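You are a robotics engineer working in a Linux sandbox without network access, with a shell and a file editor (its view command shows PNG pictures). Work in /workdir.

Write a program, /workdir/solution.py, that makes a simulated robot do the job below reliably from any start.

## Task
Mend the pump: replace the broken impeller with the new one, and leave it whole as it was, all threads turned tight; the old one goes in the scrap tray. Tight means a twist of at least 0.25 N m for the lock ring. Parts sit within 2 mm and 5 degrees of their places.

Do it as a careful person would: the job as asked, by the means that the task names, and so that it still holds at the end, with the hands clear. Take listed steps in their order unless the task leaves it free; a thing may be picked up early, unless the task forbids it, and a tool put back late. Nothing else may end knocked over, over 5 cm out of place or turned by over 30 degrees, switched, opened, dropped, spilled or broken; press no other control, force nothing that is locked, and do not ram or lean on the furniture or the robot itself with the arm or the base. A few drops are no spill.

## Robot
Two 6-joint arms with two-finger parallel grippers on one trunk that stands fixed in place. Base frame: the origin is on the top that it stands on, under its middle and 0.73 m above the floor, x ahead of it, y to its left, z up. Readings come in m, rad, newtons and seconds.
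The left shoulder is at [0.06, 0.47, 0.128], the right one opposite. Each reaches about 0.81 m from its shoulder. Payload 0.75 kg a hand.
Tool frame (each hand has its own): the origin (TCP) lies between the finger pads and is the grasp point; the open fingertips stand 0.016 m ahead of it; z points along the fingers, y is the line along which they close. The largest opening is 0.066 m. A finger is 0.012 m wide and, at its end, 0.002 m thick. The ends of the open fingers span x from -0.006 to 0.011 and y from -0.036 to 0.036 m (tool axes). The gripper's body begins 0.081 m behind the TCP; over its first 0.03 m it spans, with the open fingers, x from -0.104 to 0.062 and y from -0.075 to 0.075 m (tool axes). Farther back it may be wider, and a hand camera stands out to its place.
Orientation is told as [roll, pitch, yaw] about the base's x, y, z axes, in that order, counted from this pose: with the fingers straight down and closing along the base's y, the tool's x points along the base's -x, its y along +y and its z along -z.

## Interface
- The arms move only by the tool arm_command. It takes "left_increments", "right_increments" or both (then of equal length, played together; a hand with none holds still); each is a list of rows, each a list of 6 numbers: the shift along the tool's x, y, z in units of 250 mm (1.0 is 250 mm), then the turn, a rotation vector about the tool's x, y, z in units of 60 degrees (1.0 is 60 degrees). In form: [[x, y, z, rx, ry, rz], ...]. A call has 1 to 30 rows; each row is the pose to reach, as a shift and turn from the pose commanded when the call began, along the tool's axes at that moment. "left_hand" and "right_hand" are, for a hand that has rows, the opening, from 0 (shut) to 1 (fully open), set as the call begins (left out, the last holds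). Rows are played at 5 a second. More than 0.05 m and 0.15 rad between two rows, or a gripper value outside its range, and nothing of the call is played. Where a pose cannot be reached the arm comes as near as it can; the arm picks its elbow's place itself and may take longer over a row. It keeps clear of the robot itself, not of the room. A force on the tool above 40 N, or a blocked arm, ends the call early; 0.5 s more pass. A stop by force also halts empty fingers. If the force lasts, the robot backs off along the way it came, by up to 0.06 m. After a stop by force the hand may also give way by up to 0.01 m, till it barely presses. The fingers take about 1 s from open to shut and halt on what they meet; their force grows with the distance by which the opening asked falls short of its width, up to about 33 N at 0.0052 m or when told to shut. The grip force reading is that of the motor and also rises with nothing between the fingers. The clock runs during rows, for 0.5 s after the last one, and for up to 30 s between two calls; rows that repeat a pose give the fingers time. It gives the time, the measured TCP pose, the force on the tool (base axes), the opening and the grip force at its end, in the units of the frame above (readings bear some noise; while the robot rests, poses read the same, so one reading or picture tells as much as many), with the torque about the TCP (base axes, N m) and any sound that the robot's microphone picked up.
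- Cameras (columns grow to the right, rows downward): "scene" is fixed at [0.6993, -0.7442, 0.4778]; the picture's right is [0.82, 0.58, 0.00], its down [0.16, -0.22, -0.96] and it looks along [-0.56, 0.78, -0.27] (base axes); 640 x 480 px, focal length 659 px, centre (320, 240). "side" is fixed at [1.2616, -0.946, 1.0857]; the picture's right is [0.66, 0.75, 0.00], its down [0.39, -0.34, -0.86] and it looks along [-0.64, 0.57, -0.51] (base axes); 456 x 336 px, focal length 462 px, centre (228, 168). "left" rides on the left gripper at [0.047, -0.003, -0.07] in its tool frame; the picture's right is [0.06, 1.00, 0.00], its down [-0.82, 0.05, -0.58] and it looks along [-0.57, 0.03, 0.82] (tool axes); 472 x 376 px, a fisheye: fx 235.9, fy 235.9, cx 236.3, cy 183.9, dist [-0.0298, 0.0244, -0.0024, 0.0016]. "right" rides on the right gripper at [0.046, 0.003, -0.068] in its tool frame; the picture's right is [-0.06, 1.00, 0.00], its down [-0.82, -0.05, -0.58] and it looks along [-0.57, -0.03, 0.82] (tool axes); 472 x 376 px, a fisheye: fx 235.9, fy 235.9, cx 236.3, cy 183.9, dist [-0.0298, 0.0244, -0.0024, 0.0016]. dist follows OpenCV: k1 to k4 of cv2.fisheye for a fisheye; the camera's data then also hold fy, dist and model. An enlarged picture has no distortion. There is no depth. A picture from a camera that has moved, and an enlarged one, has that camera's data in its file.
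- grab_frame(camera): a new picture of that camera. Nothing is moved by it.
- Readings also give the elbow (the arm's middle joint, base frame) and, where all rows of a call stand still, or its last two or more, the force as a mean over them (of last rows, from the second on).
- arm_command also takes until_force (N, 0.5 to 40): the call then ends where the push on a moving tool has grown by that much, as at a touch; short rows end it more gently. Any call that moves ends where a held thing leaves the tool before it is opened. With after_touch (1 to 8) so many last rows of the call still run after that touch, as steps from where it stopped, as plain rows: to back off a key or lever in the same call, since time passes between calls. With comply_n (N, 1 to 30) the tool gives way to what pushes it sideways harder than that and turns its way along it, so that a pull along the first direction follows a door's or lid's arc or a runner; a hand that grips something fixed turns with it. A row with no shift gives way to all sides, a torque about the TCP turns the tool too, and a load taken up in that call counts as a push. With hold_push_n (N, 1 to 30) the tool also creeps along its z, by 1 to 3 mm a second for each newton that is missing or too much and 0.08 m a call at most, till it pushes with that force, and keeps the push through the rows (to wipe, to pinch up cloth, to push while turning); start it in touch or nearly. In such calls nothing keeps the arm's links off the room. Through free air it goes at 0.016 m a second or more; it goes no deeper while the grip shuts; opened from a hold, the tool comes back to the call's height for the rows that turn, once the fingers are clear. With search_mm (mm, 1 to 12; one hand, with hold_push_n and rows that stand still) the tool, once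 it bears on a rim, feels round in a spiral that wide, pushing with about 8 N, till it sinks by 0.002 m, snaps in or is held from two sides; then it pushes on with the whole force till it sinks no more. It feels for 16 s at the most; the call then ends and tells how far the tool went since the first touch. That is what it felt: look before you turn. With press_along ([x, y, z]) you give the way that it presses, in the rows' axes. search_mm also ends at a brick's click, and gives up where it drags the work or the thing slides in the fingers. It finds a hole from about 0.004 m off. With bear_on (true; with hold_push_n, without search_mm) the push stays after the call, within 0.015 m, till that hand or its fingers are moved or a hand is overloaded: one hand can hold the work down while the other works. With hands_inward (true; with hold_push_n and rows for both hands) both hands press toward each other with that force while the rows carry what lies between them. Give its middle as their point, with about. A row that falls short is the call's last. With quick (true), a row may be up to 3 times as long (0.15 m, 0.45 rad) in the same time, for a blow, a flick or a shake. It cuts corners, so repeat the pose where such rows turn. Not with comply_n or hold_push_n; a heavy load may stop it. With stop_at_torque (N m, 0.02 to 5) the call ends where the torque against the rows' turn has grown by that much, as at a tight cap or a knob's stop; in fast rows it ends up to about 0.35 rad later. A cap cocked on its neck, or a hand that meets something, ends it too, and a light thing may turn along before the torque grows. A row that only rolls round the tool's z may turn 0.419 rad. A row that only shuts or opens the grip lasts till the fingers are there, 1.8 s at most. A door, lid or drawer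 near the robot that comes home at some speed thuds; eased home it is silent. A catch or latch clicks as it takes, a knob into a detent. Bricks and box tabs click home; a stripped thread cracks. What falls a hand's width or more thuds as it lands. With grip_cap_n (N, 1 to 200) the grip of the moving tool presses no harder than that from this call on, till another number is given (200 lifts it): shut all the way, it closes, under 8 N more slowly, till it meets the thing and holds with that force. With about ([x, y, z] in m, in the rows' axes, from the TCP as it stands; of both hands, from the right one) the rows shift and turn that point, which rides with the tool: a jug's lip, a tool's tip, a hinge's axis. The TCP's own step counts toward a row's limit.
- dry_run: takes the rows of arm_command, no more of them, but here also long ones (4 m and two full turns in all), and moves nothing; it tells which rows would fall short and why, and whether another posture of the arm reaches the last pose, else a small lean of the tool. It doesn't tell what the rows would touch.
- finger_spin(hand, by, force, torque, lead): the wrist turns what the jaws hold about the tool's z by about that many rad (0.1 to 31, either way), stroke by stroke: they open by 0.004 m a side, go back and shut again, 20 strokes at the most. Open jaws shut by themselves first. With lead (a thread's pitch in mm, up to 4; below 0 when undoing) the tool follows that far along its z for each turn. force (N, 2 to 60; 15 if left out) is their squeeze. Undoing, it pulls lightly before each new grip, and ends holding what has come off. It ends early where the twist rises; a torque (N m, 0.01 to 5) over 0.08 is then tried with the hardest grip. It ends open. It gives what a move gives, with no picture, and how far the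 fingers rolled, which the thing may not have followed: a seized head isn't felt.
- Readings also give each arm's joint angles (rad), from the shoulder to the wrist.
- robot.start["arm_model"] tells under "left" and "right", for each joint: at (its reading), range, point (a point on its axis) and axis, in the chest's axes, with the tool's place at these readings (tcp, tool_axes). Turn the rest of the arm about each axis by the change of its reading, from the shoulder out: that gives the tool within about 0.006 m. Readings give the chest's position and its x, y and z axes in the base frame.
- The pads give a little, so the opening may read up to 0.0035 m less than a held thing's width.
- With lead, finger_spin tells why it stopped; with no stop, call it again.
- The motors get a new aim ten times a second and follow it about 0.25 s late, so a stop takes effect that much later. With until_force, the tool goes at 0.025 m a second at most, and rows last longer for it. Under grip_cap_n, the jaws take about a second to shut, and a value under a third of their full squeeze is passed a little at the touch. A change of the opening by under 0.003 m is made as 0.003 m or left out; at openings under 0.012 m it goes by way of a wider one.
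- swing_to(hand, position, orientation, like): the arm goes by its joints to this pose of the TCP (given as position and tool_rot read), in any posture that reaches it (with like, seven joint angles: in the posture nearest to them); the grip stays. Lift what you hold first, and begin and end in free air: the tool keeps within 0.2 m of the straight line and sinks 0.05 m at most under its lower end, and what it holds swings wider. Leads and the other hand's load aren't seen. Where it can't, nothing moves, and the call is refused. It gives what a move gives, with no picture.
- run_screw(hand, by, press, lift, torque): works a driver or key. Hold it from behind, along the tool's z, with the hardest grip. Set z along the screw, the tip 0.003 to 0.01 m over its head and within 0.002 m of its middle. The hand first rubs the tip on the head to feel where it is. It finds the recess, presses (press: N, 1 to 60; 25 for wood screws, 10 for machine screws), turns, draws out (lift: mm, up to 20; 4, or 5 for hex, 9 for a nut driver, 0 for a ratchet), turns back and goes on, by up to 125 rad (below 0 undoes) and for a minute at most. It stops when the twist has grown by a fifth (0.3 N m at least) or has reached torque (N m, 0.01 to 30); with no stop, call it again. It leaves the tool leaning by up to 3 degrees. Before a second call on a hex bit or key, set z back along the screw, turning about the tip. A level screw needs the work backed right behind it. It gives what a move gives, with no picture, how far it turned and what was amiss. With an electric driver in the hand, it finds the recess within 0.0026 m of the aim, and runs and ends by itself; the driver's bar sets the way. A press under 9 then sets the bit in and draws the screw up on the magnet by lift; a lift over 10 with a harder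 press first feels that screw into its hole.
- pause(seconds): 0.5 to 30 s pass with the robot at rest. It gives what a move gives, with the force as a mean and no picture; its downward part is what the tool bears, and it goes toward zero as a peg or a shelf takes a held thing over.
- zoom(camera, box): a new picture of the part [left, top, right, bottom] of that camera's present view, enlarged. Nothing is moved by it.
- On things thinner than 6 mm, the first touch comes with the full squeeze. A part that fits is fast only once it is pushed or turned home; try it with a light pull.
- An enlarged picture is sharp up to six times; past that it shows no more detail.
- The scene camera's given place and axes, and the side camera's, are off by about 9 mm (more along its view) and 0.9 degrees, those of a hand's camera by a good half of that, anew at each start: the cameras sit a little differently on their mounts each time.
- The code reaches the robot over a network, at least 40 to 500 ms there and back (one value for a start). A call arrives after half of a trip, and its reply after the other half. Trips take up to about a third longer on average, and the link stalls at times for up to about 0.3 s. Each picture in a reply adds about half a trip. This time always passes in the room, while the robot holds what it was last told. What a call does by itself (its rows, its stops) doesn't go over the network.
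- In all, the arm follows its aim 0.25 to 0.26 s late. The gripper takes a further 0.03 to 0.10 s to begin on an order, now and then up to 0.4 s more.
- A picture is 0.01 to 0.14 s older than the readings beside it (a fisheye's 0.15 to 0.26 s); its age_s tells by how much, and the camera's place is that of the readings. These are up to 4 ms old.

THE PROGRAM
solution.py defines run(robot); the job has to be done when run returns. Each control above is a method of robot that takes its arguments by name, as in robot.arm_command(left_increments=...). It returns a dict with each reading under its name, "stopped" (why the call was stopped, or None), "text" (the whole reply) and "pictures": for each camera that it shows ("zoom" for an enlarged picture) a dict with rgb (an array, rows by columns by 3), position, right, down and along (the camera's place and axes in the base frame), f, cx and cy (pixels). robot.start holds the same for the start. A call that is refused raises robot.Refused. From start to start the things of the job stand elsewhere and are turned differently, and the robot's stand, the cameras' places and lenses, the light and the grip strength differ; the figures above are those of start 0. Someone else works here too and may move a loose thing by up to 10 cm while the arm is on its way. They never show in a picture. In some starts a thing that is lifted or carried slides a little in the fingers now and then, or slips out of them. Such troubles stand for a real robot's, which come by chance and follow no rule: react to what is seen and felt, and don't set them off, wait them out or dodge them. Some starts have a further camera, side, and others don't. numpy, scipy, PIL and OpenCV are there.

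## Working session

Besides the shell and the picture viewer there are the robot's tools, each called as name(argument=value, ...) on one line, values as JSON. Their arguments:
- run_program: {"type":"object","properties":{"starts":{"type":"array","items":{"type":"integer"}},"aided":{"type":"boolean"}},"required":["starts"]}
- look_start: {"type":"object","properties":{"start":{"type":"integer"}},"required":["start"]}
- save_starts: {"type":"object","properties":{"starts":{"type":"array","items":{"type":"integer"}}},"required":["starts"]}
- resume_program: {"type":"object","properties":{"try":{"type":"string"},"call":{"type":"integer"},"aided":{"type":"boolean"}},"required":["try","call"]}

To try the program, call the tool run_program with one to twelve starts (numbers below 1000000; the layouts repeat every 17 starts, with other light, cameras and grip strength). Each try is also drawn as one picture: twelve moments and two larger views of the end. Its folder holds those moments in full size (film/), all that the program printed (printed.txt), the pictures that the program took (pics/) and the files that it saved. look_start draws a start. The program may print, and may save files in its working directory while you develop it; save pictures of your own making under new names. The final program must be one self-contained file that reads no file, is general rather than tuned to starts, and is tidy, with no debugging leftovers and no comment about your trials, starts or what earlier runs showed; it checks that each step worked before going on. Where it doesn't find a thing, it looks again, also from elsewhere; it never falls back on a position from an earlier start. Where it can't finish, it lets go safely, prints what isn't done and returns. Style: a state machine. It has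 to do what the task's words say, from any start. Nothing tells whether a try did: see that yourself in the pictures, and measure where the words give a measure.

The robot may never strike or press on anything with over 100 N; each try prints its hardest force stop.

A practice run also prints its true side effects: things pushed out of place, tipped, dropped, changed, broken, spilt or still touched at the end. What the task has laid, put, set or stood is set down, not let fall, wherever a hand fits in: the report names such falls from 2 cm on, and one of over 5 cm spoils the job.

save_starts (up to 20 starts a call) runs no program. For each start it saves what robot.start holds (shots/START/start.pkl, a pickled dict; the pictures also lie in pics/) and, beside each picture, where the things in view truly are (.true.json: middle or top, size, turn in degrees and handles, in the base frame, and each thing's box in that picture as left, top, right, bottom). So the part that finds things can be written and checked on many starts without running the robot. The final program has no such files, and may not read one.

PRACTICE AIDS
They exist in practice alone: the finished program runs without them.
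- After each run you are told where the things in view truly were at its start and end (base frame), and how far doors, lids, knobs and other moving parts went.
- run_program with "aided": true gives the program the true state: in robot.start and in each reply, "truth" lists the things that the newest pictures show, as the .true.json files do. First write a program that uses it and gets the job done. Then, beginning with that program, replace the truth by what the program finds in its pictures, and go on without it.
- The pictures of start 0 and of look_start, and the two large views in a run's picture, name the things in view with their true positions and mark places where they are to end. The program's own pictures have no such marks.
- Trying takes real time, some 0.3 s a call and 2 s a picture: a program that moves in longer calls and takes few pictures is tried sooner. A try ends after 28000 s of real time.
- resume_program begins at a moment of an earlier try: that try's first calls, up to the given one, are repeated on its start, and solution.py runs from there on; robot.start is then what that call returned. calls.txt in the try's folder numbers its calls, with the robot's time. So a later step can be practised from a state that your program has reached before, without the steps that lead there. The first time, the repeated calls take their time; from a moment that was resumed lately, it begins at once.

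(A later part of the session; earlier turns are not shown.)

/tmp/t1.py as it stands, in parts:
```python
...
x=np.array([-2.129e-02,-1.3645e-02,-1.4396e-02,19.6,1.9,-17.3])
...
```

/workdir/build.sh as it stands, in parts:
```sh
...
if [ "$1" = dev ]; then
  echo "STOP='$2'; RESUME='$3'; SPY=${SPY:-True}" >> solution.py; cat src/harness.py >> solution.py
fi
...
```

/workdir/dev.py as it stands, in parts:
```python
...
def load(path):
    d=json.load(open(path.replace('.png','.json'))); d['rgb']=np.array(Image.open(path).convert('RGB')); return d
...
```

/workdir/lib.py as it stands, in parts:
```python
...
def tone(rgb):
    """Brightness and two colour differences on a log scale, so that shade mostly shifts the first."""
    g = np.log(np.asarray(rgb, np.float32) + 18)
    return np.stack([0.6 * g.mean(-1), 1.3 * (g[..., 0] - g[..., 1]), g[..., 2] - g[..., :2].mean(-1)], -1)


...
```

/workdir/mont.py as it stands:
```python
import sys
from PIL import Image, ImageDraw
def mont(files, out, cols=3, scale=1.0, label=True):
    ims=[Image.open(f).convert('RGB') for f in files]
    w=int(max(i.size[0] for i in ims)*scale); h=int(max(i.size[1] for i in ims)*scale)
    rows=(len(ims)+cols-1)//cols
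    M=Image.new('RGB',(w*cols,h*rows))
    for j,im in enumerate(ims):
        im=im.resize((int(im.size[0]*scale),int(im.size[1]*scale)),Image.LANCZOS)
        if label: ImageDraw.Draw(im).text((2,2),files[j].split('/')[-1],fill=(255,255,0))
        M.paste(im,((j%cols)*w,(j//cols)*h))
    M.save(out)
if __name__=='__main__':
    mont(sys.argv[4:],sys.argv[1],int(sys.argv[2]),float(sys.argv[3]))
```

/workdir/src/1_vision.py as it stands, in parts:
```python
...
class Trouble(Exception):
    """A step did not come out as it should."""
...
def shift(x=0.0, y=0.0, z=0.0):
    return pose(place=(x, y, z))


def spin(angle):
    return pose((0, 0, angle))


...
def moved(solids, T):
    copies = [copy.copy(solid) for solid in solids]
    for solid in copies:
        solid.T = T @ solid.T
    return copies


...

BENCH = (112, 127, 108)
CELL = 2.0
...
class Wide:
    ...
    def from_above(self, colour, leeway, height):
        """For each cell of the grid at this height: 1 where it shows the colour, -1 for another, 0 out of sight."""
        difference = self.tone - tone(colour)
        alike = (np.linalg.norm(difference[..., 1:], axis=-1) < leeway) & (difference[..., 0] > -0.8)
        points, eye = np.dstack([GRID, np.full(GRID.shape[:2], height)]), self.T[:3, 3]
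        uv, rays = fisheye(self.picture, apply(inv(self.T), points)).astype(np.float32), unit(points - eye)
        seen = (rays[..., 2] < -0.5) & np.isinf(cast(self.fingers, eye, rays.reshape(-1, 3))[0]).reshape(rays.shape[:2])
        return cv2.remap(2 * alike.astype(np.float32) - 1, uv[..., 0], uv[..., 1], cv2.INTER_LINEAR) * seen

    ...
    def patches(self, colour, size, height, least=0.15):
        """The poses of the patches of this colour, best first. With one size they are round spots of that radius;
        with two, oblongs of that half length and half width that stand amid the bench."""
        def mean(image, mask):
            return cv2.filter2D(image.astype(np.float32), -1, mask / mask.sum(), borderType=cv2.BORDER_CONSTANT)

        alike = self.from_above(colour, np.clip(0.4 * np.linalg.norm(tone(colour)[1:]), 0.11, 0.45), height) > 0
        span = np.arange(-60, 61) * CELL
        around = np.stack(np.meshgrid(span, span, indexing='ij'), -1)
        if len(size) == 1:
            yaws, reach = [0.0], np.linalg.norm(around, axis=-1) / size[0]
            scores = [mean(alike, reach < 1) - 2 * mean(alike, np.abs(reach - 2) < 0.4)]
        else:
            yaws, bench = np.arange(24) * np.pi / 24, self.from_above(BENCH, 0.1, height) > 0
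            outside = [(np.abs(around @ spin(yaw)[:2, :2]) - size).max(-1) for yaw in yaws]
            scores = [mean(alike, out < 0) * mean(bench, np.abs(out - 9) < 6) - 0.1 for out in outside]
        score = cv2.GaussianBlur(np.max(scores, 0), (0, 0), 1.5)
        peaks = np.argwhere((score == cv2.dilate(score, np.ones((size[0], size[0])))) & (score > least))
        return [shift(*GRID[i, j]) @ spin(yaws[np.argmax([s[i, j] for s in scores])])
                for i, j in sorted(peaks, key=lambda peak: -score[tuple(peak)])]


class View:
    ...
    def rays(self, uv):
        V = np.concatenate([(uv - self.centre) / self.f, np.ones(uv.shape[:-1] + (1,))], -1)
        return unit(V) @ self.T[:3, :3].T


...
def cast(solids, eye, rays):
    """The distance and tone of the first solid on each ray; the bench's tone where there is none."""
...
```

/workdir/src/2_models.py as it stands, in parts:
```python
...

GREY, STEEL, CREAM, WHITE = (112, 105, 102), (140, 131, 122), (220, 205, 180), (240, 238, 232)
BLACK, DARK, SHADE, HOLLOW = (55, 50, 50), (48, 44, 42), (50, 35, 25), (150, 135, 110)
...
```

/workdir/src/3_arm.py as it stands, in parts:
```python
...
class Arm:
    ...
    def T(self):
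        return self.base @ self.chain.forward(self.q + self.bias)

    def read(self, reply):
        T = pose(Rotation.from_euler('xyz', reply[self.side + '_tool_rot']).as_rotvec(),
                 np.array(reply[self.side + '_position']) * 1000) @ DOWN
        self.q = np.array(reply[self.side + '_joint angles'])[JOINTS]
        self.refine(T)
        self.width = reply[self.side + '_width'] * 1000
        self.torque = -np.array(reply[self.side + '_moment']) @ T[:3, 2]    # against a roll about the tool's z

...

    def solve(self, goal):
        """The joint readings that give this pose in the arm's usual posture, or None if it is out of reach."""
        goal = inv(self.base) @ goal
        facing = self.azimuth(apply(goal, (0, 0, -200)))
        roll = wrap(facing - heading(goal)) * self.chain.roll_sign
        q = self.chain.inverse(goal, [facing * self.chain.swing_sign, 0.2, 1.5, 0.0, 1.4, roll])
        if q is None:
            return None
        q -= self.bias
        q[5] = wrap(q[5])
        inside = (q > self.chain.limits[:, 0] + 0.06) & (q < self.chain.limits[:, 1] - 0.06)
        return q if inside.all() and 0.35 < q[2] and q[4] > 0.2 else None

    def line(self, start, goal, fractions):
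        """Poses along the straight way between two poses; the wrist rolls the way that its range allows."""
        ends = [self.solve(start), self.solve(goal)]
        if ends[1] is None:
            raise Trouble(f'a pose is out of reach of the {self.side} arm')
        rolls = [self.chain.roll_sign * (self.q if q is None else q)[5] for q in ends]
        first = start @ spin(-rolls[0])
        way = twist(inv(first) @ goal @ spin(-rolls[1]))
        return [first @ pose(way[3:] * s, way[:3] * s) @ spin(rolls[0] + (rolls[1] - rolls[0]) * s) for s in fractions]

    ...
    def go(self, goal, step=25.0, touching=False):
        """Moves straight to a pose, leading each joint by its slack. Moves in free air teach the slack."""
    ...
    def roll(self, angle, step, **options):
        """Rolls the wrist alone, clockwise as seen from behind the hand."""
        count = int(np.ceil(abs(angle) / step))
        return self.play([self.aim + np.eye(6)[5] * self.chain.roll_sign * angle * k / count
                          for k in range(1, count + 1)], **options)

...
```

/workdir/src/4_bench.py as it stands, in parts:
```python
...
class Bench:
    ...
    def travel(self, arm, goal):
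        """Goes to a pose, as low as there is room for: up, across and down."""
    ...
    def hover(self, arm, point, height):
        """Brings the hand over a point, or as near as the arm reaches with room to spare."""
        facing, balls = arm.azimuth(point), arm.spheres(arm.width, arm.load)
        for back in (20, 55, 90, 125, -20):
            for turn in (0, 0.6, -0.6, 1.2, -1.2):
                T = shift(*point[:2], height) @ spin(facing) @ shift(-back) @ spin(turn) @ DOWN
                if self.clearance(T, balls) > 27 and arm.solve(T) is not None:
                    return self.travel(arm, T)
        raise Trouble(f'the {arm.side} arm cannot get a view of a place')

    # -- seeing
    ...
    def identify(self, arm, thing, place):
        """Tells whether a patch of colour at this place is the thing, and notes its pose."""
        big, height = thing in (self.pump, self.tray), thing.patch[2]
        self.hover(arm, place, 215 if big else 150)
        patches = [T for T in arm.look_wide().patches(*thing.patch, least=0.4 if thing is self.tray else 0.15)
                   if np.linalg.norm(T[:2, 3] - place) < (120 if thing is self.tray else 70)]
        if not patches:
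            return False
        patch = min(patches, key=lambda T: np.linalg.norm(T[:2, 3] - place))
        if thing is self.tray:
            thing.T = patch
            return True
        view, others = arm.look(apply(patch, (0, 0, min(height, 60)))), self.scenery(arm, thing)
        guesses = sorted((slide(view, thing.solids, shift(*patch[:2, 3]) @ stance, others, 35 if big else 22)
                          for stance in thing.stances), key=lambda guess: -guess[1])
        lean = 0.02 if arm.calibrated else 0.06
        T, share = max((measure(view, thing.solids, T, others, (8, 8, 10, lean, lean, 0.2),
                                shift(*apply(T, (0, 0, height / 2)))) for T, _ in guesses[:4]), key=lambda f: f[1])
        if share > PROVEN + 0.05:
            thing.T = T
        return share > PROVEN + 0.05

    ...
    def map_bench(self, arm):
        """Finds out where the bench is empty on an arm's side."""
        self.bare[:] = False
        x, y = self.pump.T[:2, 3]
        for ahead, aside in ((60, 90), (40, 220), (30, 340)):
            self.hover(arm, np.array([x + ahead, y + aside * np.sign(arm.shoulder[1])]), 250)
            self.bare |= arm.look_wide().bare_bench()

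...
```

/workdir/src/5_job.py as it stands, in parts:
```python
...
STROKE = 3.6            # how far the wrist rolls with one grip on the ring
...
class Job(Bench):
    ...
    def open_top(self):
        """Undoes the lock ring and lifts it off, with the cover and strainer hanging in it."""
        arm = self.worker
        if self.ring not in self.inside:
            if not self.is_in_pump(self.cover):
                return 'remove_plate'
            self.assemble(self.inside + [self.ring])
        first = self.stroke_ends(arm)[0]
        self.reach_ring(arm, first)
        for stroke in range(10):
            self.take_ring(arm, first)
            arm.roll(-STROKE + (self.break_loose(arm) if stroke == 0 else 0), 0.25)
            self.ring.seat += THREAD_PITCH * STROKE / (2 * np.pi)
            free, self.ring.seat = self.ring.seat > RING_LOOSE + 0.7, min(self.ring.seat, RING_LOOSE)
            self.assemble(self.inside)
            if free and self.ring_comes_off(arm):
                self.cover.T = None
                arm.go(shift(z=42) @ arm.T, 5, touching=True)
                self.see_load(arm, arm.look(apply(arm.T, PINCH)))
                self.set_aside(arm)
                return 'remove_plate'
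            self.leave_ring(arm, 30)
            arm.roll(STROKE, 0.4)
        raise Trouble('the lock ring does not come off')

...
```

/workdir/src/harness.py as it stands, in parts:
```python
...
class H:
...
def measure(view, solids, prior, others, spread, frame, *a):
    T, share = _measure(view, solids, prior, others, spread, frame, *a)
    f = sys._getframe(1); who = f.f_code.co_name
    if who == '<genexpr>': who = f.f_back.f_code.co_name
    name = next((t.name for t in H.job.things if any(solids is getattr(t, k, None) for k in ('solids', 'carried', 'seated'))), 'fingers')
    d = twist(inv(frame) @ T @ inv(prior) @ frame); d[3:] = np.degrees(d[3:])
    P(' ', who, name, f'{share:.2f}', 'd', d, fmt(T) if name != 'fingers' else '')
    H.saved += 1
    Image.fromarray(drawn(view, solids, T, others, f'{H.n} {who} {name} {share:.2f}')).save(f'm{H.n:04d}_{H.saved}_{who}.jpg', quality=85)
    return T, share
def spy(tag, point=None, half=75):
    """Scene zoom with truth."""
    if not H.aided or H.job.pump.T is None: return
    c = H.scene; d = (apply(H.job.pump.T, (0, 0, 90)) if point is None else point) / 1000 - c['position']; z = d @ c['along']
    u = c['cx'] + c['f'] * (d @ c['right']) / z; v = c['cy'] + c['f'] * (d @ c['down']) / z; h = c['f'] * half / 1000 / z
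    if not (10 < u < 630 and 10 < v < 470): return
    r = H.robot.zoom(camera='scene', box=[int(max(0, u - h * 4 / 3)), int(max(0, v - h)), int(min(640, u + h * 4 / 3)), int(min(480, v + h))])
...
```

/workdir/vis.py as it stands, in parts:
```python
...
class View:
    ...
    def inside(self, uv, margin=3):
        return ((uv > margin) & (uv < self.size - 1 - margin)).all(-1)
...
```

```bash
cd /workdir && sed -n '18,75p' runs/026_start0/printed.txt | cut -c1-230; sed -n '1,40p' runs/026_start15/printed.txt | cut -c1-150
```

```text
[29 54s]   see_pump pump 0.68 d [ 0.6  0.3  1.4 -0.   0.1 -0.1] [192.1  46.1  -1.7] t2.1 y-1
[31 56s]   see_pump pump 0.76 d [-0.1  2.  -4.2 -0.1  0.3  0.2] [191.7  47.9  -5.9] t1.8 y-1
[33 59s]   see_pump pump 0.72 d [-2.6 -1.9  2.5  0.  -0.2 -0.8] [189.3  46.   -3.4] t2.0 y-1
[33 59s]   calibrated left [-0.  -0.3 -0.1  1.8  0.8  0.1] err 0.58 [177.9  46.6   0. ] t0.0 y-1 mount [  4.1  -0.6 -10.1]
[35 62s]   patches (140, 131, 122) [(148, 258, 68)]
[37 65s]   patches (140, 131, 122) [(146, 260, 68)]
[43 75s] ===== open_top cpu 16
[46 81s]   see_pump pump 0.81 d [-0.1  0.2  0.6  0.1 -0.1 -0.1] [177.9  46.9   0.6] t0.2 y-1
[48 85s]   see_pump pump 0.73 d [ 0.   0.1  0.3  0.2 -0.2 -0. ] [178.   47.1   0.3] t0.2 y-1
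[50 88s]   settled [0.4 0.6 0.3]
[53 93s]   closed lock ring w 57.8 hold [-3.5 -0.   0.2]
[56 98s]   see_pump pump 0.73 d [ 0.3 -0.1  1.4  0.  -0.   0. ] [178.1  46.8   1.4] t0.0 y-1
[58 102s]   stroke end tq -0.08 [178.7  47.5  94.2] t179.3 y82
[59 102s]    TRUTH stroke body [185.  50.] 90.0 | new impel [ -18 -145   41] t0 | pump cove [  0   0 105] t0 | slip ring [ 0  0 91] t0 | lock ring [ 0  0 84] t0 | inlet str [  0   0 133] t0 | pump leaf [-367   14  133] t0
[66 112s]   see_pump pump 0.75 d [-1.  -0.7  0.5  0.1 -0.2 -0.1] [177.9  47.    0.5] t0.2 y-1
[67 114s]   settled [ 0.4 -0.3  1.3]
[70 120s]   closed lock ring w 58.1 hold [-3.3  0.  -0.9]
[72 124s]   stroke end tq -0.05 [179.   47.4  95.9] t179.6 y82
[73 124s]    TRUTH stroke body [185.  50.] 90.0 | new impel [ -18 -145   41] t0 | pump cove [  0   0 105] t0 | slip ring [ 0  0 91] t0 | lock ring [ 0  0 85] t0 | inlet str [  0   0 133] t0 | pump leaf [-367   14  133] t0
[80 134s]   see_pump pump 0.76 d [-1.2 -0.4  0.3  0.1 -0.1  0.1] [177.9  47.2   0.3] t0.2 y-1
[83 138s]   settled [ 0.7 -0.2 -0.9]
[86 144s]   closed lock ring w 58.5 hold [-3.6  0.   0.2]
[88 148s]   stroke end tq -0.06 [178.5  46.6  98.2] t179.6 y82
[89 148s]    TRUTH stroke body [185.  50.] 90.0 | new impel [ -18 -145   41] t0 | pump cove [  0   0 105] t0 | slip ring [ 0  0 91] t0 | lock ring [ 0  0 87] t0 | inlet str [  0   0 133] t0 | pump leaf [-367   14  133] t0
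[96 158s]   see_pump pump 0.77 d [-0.7  0.3  0.6  0.1 -0.1 -0. ] [178.   47.1   0.6] t0.2 y-1
[98 161s]   settled [-0.2 -0.3 -0.7]
[101 166s]   closed lock ring w 58.8 hold [-3.6  0.  -0.5]
[103 171s]   stroke end tq -0.04 [178.4  47.4  99.6] t179.8 y82
[104 171s]    TRUTH stroke body [185.  50.] 90.0 | new impel [ -18 -145   41] t0 | pump cove [  0   0 105] t0 | slip ring [ 0  0 91] t0 | lock ring [ 0  0 89] t0 | inlet str [  0   0 133] t0 | pump leaf [-367   14  133] t0
[111 181s]   see_pump pump 0.75 d [-0.8 -0.4  0.4  0.1 -0.1  0. ] [177.7  47.2   0.4] t0.1 y-1
[112 182s]   settled [0.1 0.2 2. ]
[115 187s]   closed lock ring w 58.8 hold [-3.   0.   0.3]
[119 194s]   ring_comes_off pump 0.81 d [ 0.8 -0.3  0.9 -0.2 -0.3  0.2] [178.3  47.3   0.9] t0.4 y-0
[119 194s]   ring_comes_off pump 0.78 d [ 1.1 -0.7 -6.7  0.7  0.3  0.3] [177.8  48.    3.5] t0.8 y-0
[119 194s]   comes off True
[120 194s]    TRUTH off body [185.  50.] 90.0 | new impel [ -18 -145   41] t0 | wear plat [ 0  0 80] t0 | sealing r [ 0  0 81] t0 | pump cove [  0   0 105] t0 | lock ring [ -1  -1 101] t0 | inlet str [  0   0 133] t0 | pump leaf [
[122 199s]   see_load lock ring 0.73 d [ 0.3 -0.6 -0.6 -1.5 -1.   0. ] [176.8  48.8 124.1] t1.7 y-155
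[125 206s]   see_load lock ring 0.71 d [ 0.2 -0.2 -0.3 -0.1  0.   0. ] [77.1 93.2 33.6] t0.3 y-155
[132 222s]   lowered lock ring rest 1.9 xy [-0.9  1.6] f [1.0, -0.6, 11.1]
open_top: a pose is out of reach of the left arm
Traceback (most recent call last):
  File "solution.py", line 1073, in release
    arm.go(arm.T, touching=True)
    ~~~~~~^^^^^^^^^^^^^^^^^^^^^^
  File "solution.py", line 581, in go
    a, b = self.line(start, goal, (0, 0.01))
           ~~~~~~~~~^^^^^^^^^^^^^^^^^^^^^^^^
  File "solution.py", line 549, in line
    raise Trouble(f'a pose is out of reach of the {self.side} arm')
<run_path>.Trouble: a pose is out of reach of the left arm
[133 222s]    TRUTH trouble body [185.  50.] 90.0 | new impel [ -18 -145   41] t0 | wear plat [ 0  0 80] t0 | sealing r [ 0  0 81] t0 | pump cove [-101   44   21] t0 | lock ring [-102   43   16] t2 | inlet str [-101   44   49] t0 
[136 226s]   see_load lock ring 0.75 d [-0.4 -0.  -0.   0.9  0.7  0. ] [ 84.2 131.6  34.6] t1.4 y-154
[144 244s]   lowered lock ring rest 0.8 xy [-0.2  1.5] f [2.1, 1.8, 15.3]
[148 251s]    TRUTH released body [185.  50.] 90.0 | new impel [ -18 -145   41] t0 | wear plat [ 0  0 80] t0 | sealing r [ 0  0 81] t0 | pump cove [-95  84  21] t0 | lock ring [-96  83  15] t0 | inlet str [-95  84  49] t0 | broken
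[149 251s]   see cover 0.66 d [-1.1  0.9  0.9 -0.2 -0.  -0. ] [ 83.7 131.5   0.9] t0.2 y-155
[151 257s] ===== open_top cpu 22
[154 265s]   see_pump pump 0.43 d [ 0.3 -1.  -0.2 -0.1 -0.1 -0.2] [178.2  46.4  -0.2] t0.2 y-1
[154 265s]   inspect cover 0.17 d [ 0.4  1.6 -2.1  2.3 -0.9  0. ] [179.4  50.1  81.7] t2.4 y-1
[0 0s] ===== prepare cpu 1
[4 6s]   align_camera fingers 0.99 d [  6.8  -4.7 -10.7  -0.1  -0.    0.5] 
[6 8s]   align_camera fingers 0.99 d [-0.  -1.5  2.1 -0.1  0.1 -0.5] 
[6 8s] ===== survey cpu 1
[8 13s]   patches (75, 165, 90) [(134, 52, 0)]
[10 16s]   patches (75, 165, 90) []
[12 19s]   patches (75, 165, 90) [(140, 54, 0)]
[14 23s]   patches (75, 165, 90) []
[16 26s]   patches (75, 165, 90) [(146, 54, 0)]
[18 30s]   patches (75, 165, 90) [(130, 56, 0)]
[19 30s]   identify pump 0.74 d [ 0.5 -1.5 -5.1 -0.2 -1.6  0.7] [140.3  44.6  -2.5] t1.6 y1
[19 30s]   identify pump 0.39 d [ 1.2 -2.6 -4.2 -0.  -1.7  0.8] [140.4  45.   -2.6] t1.7 y-179
[19 30s]   identify pump 0.73 d [ -2.7   0.   -5.8  -0.   -1.7 -14.2] [140.3  44.6  -2.5] t1.7 y1
[19 30s]   identify pump 0.40 d [-3.7 -0.2 -5.7  0.1 -1.7 -9.4] [140.4  45.   -2.5] t1.7 y21
[21 37s]   see_pump pump 0.77 d [ 0.6 -0.5 -0.5  0.  -0.1  0.1] [141.   44.2  -3.1] t1.7 y1
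[23 40s]   see_pump pump 0.73 d [-1.4  0.5  0.3  0.   0.1 -0. ] [139.5  44.7  -2.7] t1.6 y1
[25 46s]   see_pump pump 0.78 d [-0.1  1.5 -0.2 -0.   0.1 -0.1] [139.3  46.2  -3. ] t1.5 y1
[27 52s]   see_pump pump 0.78 d [ 0.  -1.9  0.1  0.  -0.2 -0.1] [139.6  44.4  -2.9] t1.7 y1
[29 56s]   see_pump pump 0.70 d [-0.7  0.2  1.2 -0.1  0.4 -0. ] [138.4  44.5  -1.7] t1.4 y1
[31 59s]   see_pump pump 0.73 d [ 1.5 -0.1 -3.8  0.  -0.3  0.3] [140.2  44.3  -5.5] t1.6 y1
[33 62s]   see_pump pump 0.71 d [-0.4  0.6  3.3 -0.3 -0.  -0.6] [139.9  44.5  -2.2] t1.7 y0
[33 62s]   calibrated left [-0.  -0.3 -0.1  1.4  0.8 -1.1] err 0.61 [128.1  47.8   0. ] t0.0 y-0 mount [-6.2  4.6 10.7]
[35 65s]   patches (140, 131, 122) [(140, 58, 98), (30, 202, 23)]
[37 69s]   patches (140, 131, 122) [(20, 234, 0)]
survey: the left arm cannot get a view of a place
Traceback (most recent call last):
  File "solution.py", line 1494, in g
    out = f(self, *a, **k)
  File "solution.py", line 956, in map_bench
    self.hover(arm, np.array([x + ahead, y + aside * np.sign(arm.shoulder[1])]), 250)
    ~~~~~~~~~~^^^^^^^^^^^^^^^^^^^^^^^^^^^^^^^^^^^^^^^^^^^^^^^^^^^^^^^^^^^^^^^^^^^^^^^
  File "solution.py", line 830, in hover
    raise Trouble(f'the {arm.side} arm cannot get a view of a place')
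<run_path>.Trouble: the left arm cannot get a view of a place
[42 76s]    TRUTH trouble body [135.  50.] 90.0 | new impel [ -93 -143   41] t0 | pump cove [  0   0 105] t0 | lock ring [ 0  0 82] t0 | inlet str [  
[42 76s] ===== survey cpu 11
[44 80s]   patches (75, 165, 90) [(124, 54, 0)]
[46 83s]   patches (75, 165, 90) []
[48 87s]   patches (75, 165, 90) [(128, 54, 0)]
[50 90s]   patches (75, 165, 90) []
```

View /workdir/runs/026_start0/film.png

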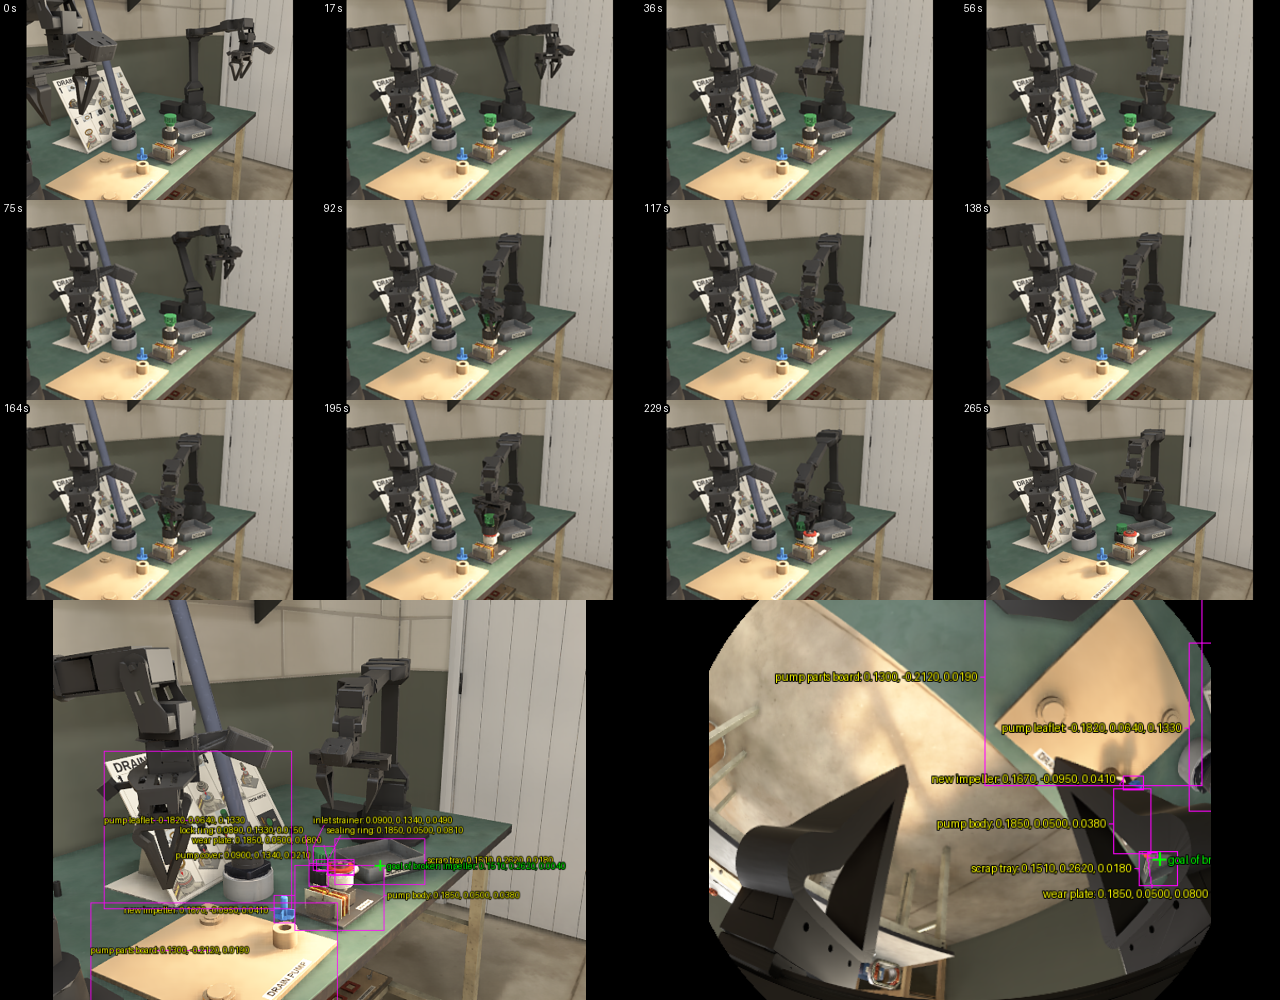

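```bash
cd /workdir && ls runs/026_start15/pics | head -30 | tr '\n' ' '; python3 mont.py /tmp/m.png 3 1 runs/026_start15/pics/00[89]_left.png runs/026_start15/pics/01[0-9]_left.png runs/026_start15/pics/03[57]_left.png; python3 -c "
import pickle
d=pickle.load(open('runs/026_start15/state_prepare_0.pkl','rb'))
print(d['start']['arm_model']['left']['range'])"
```

```text
000_left.json 000_left.png 000_right.json 000_right.png 000_scene.json 000_scene.png 000_side.json 000_side.png 005_zoom.json 005_zoom.png 007_zoom.json 007_zoom.png 010_left.json 010_left.png 012_left.json 012_left.png 015_left.json 015_left.png 017_left.json 017_left.png 020_left.json 020_left.png 022_left.json 022_left.png 023_zoom.json 023_zoom.png 026_zoom.json 026_zoom.png 028_zoom.json 028_zoom.png [[-3.05433, 3.05433], [-1.81514, 1.22173], [0.0, 0.0], [0.03491, 3.10669], [-3.05433, 3.05433], [-1.8326, 2.19911], [-3.05433, 3.05433]]Traceback (most recent call last):
  File "/workdir/mont.py", line 14, in <module>
    mont(sys.argv[4:],sys.argv[1],int(sys.argv[2]),float(sys.argv[3]))
    ~~~~^^^^^^^^^^^^^^^^^^^^^^^^^^^^^^^^^^^^^^^^^^^^^^^^^^^^^^^^^^^^^^
  File "/workdir/mont.py", line 4, in mont
    ims=[Image.open(f).convert('RGB') for f in files]
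         ~~~~~~~~~~^^^
    fp = builtins.open(filename, "rb")
FileNotFoundError: [Errno 2] No such file or directory: 'runs/026_start15/pics/00[89]_left.png'
```

View /tmp/m.png

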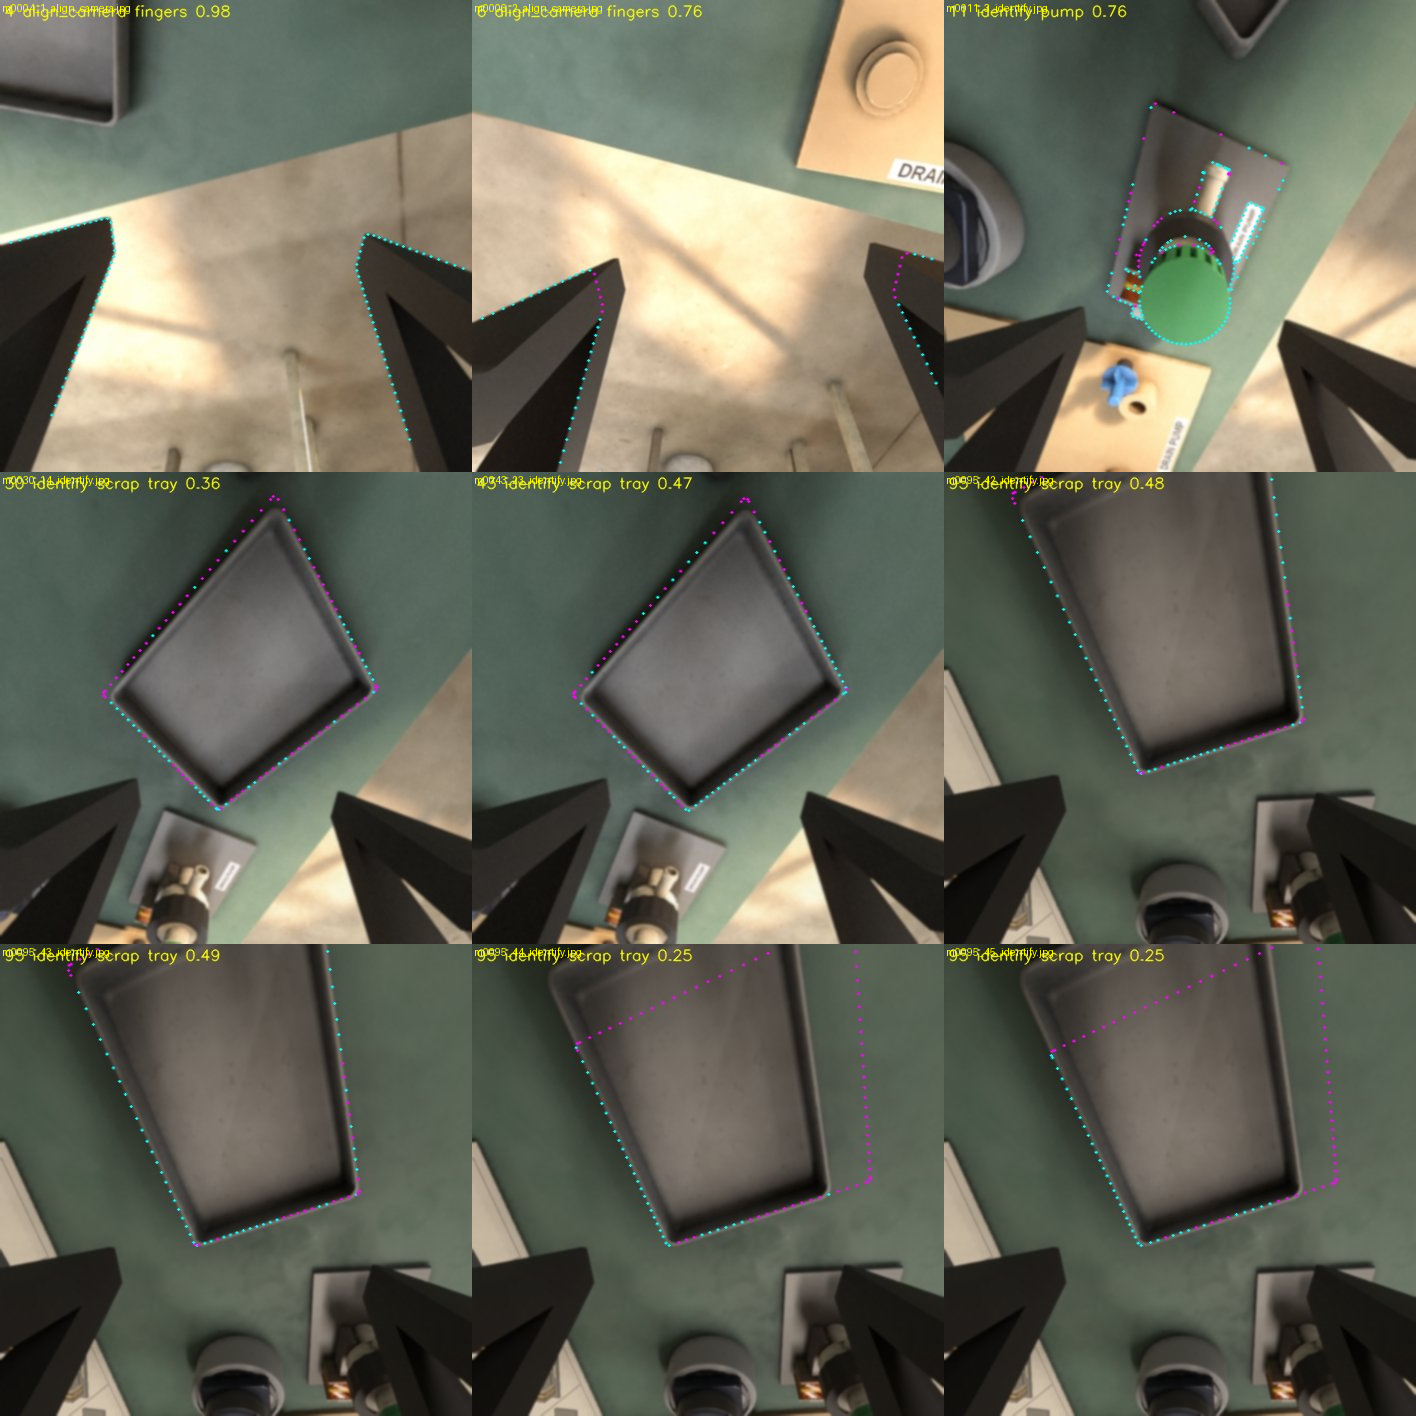

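```bash
cd /workdir && python3 mont.py /tmp/m.png 3 0.8 runs/026_start15/pics/01[0-9]_left.png runs/026_start15/pics/022_left.png $(ls runs/026_start15/pics/04[0-9]_left.png | head -2 | tail -1); python3 - <<'EOF'
from lib import *
from PIL import Image
for n in (10,12,17,22):
    im=np.array(Image.open(f'runs/026_start15/pics/0{n}_left.png').convert('RGB')).astype(np.float32)
    t=tone(cv2.GaussianBlur(im,(0,0),1)); m=t[...,1]<-0.35
    print(n,m.sum(),np.percentile(t[m],[10,50,90],axis=0).round(2).tolist())
EOF
```

```text
10 2805 [[2.56, -0.54, -0.19], [2.97, -0.5, -0.16], [3.01, -0.43, -0.15]]
12 4449 [[2.55, -0.52, -0.18], [2.87, -0.44, -0.17], [2.98, -0.38, -0.14]]
17 4319 [[2.54, -0.52, -0.18], [2.88, -0.45, -0.17], [2.96, -0.39, -0.15]]
22 4441 [[2.57, -0.53, -0.18], [2.87, -0.47, -0.17], [2.95, -0.41, -0.16]]
```

View /tmp/m.png

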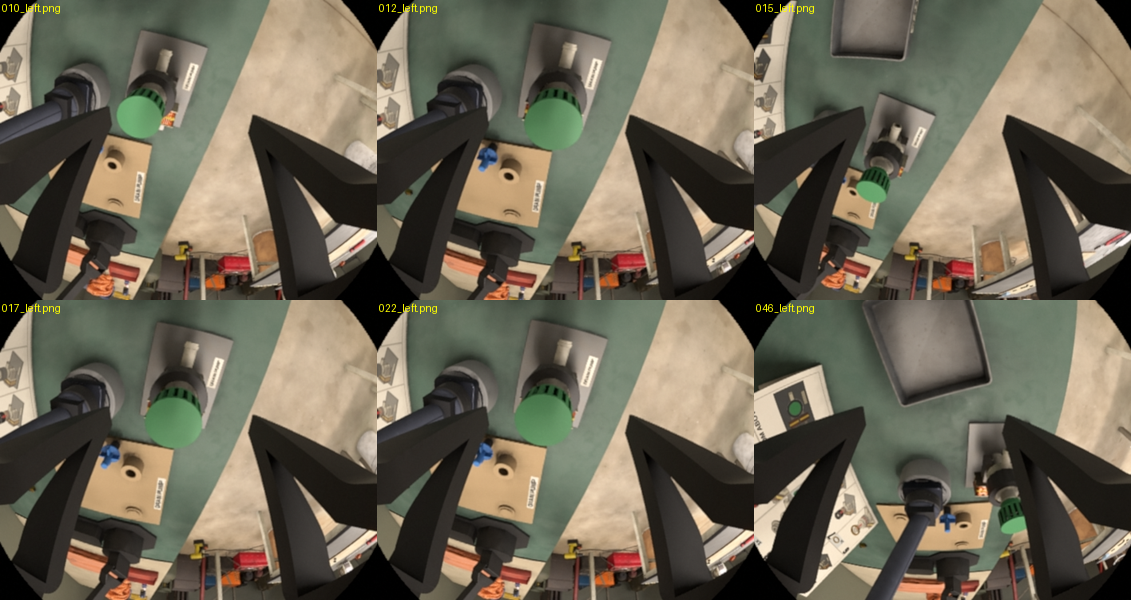

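```bash
cd /workdir && python3 - <<'EOF'
s=open('src/1_vision.py').read()
a=s.index("        def mean(image, mask):"); b=s.index("        score = cv2.GaussianBlur(np.max")
s=s[:a]+'''        def mean(image, mask):
            return cv2.filter2D(image, -1, (mask / mask.sum()).astype(np.float32), borderType=cv2.BORDER_CONSTANT)

        alike = self.from_above(colour, max(0.11, 0.42 * np.linalg.norm((tone(colour) - tone(STEEL))[1:])), height)
        span = np.arange(-60, 61) * CELL
        around = np.stack(np.meshgrid(span, span, indexing='ij'), -1)
        if len(size) == 1:
            yaws, reach, alike = [0.0], np.linalg.norm(around, axis=-1) / size[0], np.maximum(alike, 0)
            scores = [mean(alike, reach < 1) - 2 * mean(alike, np.abs(reach - 2) < 0.4)]
        else:
            yaws, bench = np.arange(24) * np.pi / 24, self.from_above(BENCH, 0.1, height)
            outside = [(np.abs(around @ spin(yaw)[:2, :2]) - size).max(-1) for yaw in yaws]
            scores = [(1 + mean(alike, out < 0)) * (1 + mean(bench, np.abs(out - 9) < 6)) / 4 - 0.25 for out in outside]
'''+s[b:]
s=s.replace("BENCH = (112, 127, 108)","BENCH, STEEL = (112, 127, 108), (140, 131, 122)")
s=s.replace("cv2.INTER_LINEAR) * seen","cv2.INTER_LINEAR) * seen")
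open('src/1_vision.py','w').write(s)
s=open('src/2_models.py').read()
s=s.replace("GREY, STEEL, CREAM, WHITE = (112, 105, 102), (140, 131, 122), ","GREY, CREAM, WHITE = (112, 105, 102), ").replace("(75, 165, 90)","(88, 143, 92)")
open('src/2_models.py','w').write(s)

s=open('src/3_arm.py').read()
s=s.replace('''    def solve(self, goal):
        """The joint readings that give this pose in the arm's usual posture, or None if it is out of reach."""''','''    def solve(self, goal, margin=0.12):
        """The joint readings that give this pose in the arm's usual posture, or None if it is out of reach."""''')
s=s.replace("""        inside = (q > self.chain.limits[:, 0] + 0.06) & (q < self.chain.limits[:, 1] - 0.06)
        return q if inside.all() and 0.35 < q[2] and q[4] > 0.2 else None""","""        inside = (q > self.chain.limits[:, 0] + margin) & (q < self.chain.limits[:, 1] - margin)
        return q if inside.all() and q[2] > 0.25 + margin and q[4] > 0.1 + margin else None""")
s=s.replace("ends = [self.solve(start), self.solve(goal)]","ends = [self.solve(start, 0.0), self.solve(goal, 0.0)]")
open('src/3_arm.py','w').write(s)

s=open('src/4_bench.py').read()
s=s.replace('''        """Brings the hand over a point, or as near as the arm reaches with room to spare."""''','''        """Brings the hand over a point, or as near as the arm reaches with room to spare. Tells whether it could."""''')
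s=s.replace("""                    return self.travel(arm, T)
        raise Trouble(f'the {arm.side} arm cannot get a view of a place')""","""                    self.travel(arm, T)
                    return True
        return False""")
s=s.replace("(20, 55, 90, 125, -20)","(20, 55, 90, 125, -15, -50)")
s=s.replace("""        self.hover(arm, place, 215 if big else 150)
""","""        if not self.hover(arm, place, 215 if big else 150):
            return False
""")
s=s.replace("least=0.4 if","least=0.33 if")
s=s.replace("((60, 90), (40, 220), (30, 340))","((60, 90), (50, 200), (60, 310))")
open('src/4_bench.py','w').write(s)

s=open('src/5_job.py').read()
s=s.replace("""                self.cover.T = None
                arm.go(shift(z=42)""","""                self.cover.T = None
                arm.roll(STROKE * 0.65, 0.25)
                arm.go(shift(z=42)""")
open('src/5_job.py','w').write(s)

s=open('src/harness.py').read()
s=s.replace("    H.saved += 1\n","""    H.saved += 1
    if share > 0.55 and name != 'fingers':
        uv = np.stack(np.meshgrid(*[np.arange(4, 468, 4.0)] * 2), -1).reshape(-1, 2); t = cast(moved(solids, T) + others, view.T[:3, 3], view.rays(uv))[1]
        own = cast(moved(solids, T), view.T[:3, 3], view.rays(uv)); px = view.rgb[uv[:, 1].astype(int), uv[:, 0].astype(int)]
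        for c in {tuple(np.round(x.colour).astype(int).tolist()) for x in solids}:
            m = (np.abs(t - tone(c)).sum(1) < 0.02) & (np.abs(own[1] - t).sum(1) < 0.01)
            if m.sum() > 5: open('colours.txt', 'a').write(f'{name}|{c}|{np.median(px[m], 0).round().tolist()}\\n')
""")
open('src/harness.py','w').write(s)
EOF
./build.sh dev fit_plate; python3 t1.py | cut -c1-120
```

```text
1441 lib.py
1 left survey | G [] | T [(160, 284, 90), (138, 26, 172), (-20, -24, 52)] | B [] | P [(158, 256, 90), (146, 22, 82)] 1.8
1 left wide | G [] | T [(160, 286, 90)] | B [] | P [(164, 318, 90), (162, 244, 90), (170, -8, 0)] 1.8
1 left wide | G [] | T [(164, 282, 90), (180, 8, 82)] | B [] | P [(160, 242, 90), (164, -14, 172), (160, 310, 90)] 2.3
1 right survey | G [] | T [(-6, 4, 90)] | B [(212, -198, 0)] | P [(-24, 14, 22)] 2.2
    {'new impeller': ([213.0, -203.0], -171.0), 'scrap tray': ([175.0, 294.0], 90.0), 'pump body': ([185.0, 0.0], 90.0)}
3 left survey | G [] | T [(58, 212, 75), (144, 34, 82)] | B [] | P [(44, 182, 75), (134, 30, 0)] 2.0
3 left wide | G [] | T [(50, 166, 75), (308, 124, 82)] | B [] | P [(58, 194, 82), (332, 82, 75), (120, -18, 0)] 1.9
3 left wide | G [(142, 110, 0)] | T [(58, 236, 75)] | B [] | P [(132, 68, 0), (56, 210, 165)] 1.8
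3 right survey | G [] | T [] | B [(108, -178, 0)] | P [] 1.9
    {'new impeller': ([111.0, -175.0], -3.0), 'pump body': ([135.0, 0.0], 90.0), 'scrap tray': ([32.0, 176.0], 86.0)}
5 left survey | G [(188, 62, 0)] | T [(132, 282, 97), (170, 64, 90)] | B [(276, -12, 0)] | P [(134, 256, 105), (182, 58,
5 left wide | G [] | T [(132, 284, 105), (176, 76, 82)] | B [(264, 16, 0)] | P [(142, 246, 105), (126, 314, 105), (182, 
5 left wide | G [] | T [(134, 278, 97), (198, 68, 90)] | B [] | P [(130, 242, 105), (180, 52, 0), (-16, -20, 135)] 2.7
5 right survey | G [] | T [] | B [(298, -48, 0)] | P [(22, 34, 150)] 1.8
    {'new impeller': ([288.0, -37.0], -45.0), 'pump body': ([185.0, 50.0], 90.0), 'scrap tray': ([131.0, 282.0], 102.0)}
8 left survey | G [(196, 36, 0)] | T [(164, 270, 112), (180, 44, 90), (10, -32, 67)] | B [(284, -210, 0)] | P [(174, 246
8 left wide | G [] | T [(162, 274, 112), (176, 54, 90)] | B [] | P [(180, 232, 112), (148, 308, 112), (180, 56, 90)] 1.9
8 left wide | G [] | T [(168, 278, 112), (208, 58, 90)] | B [] | P [(176, 240, 112), (192, 42, 0), (0, -28, 142)] 2.0
8 right survey | G [] | T [(2, 44, 82)] | B [(274, -190, 0)] | P [(-8, 56, 14)] 2.0
    {'new impeller': ([274.0, -194.0], 88.0), 'pump body': ([185.0, 50.0], 90.0), 'scrap tray': ([158.0, 288.0], 112.0)}
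12 left survey | G [] | T [(118, 232, 67), (128, 54, 7), (38, 22, 105)] | B [] | P [(108, 200, 67), (154, 40, 0), (30, 1
12 left wide | G [] | T [(114, 212, 67), (148, 22, 90)] | B [] | P [(104, 176, 67), (144, 12, 0), (130, 236, 67)] 2.0
12 left wide | G [(152, 112, 0)] | T [(108, 254, 75), (180, 84, 0)] | B [] | P [(110, 234, 165), (144, 58, 7)] 2.5
12 right survey | G [] | T [] | B [(124, -210, 0)] | P [(-8, -4, 14)] 1.7
    {'new impeller': ([106.0, -208.0], -41.0), 'pump body': ([135.0, 0.0], 90.0), 'scrap tray': ([90.0, 206.0], 72.0)}
15 left survey | G [] | T [(26, 240, 14), (134, 56, 90), (12, -14, 52)] | B [] | P [(24, 224, 105), (136, 50, 0), (-10, 
15 left wide | G [] | T [(24, 254, 105), (-8, -12, 97)] | B [] | P [(34, 210, 105), (12, 292, 105), (-4, -32, 0)] 2.8
15 left wide | G [(146, 98, 0)] | T [(146, 68, 97), (40, 258, 112)] | B [] | P [(134, 54, 0), (40, 240, 7), (-24, 2, 90)
15 right survey | G [] | T [] | B [(18, -64, 0)] | P [] 2.5
    {'new impeller': ([42.0, -93.0], 92.0), 'scrap tray': ([24.0, 259.0], 105.0), 'pump body': ([135.0, 50.0], 90.0)}
```

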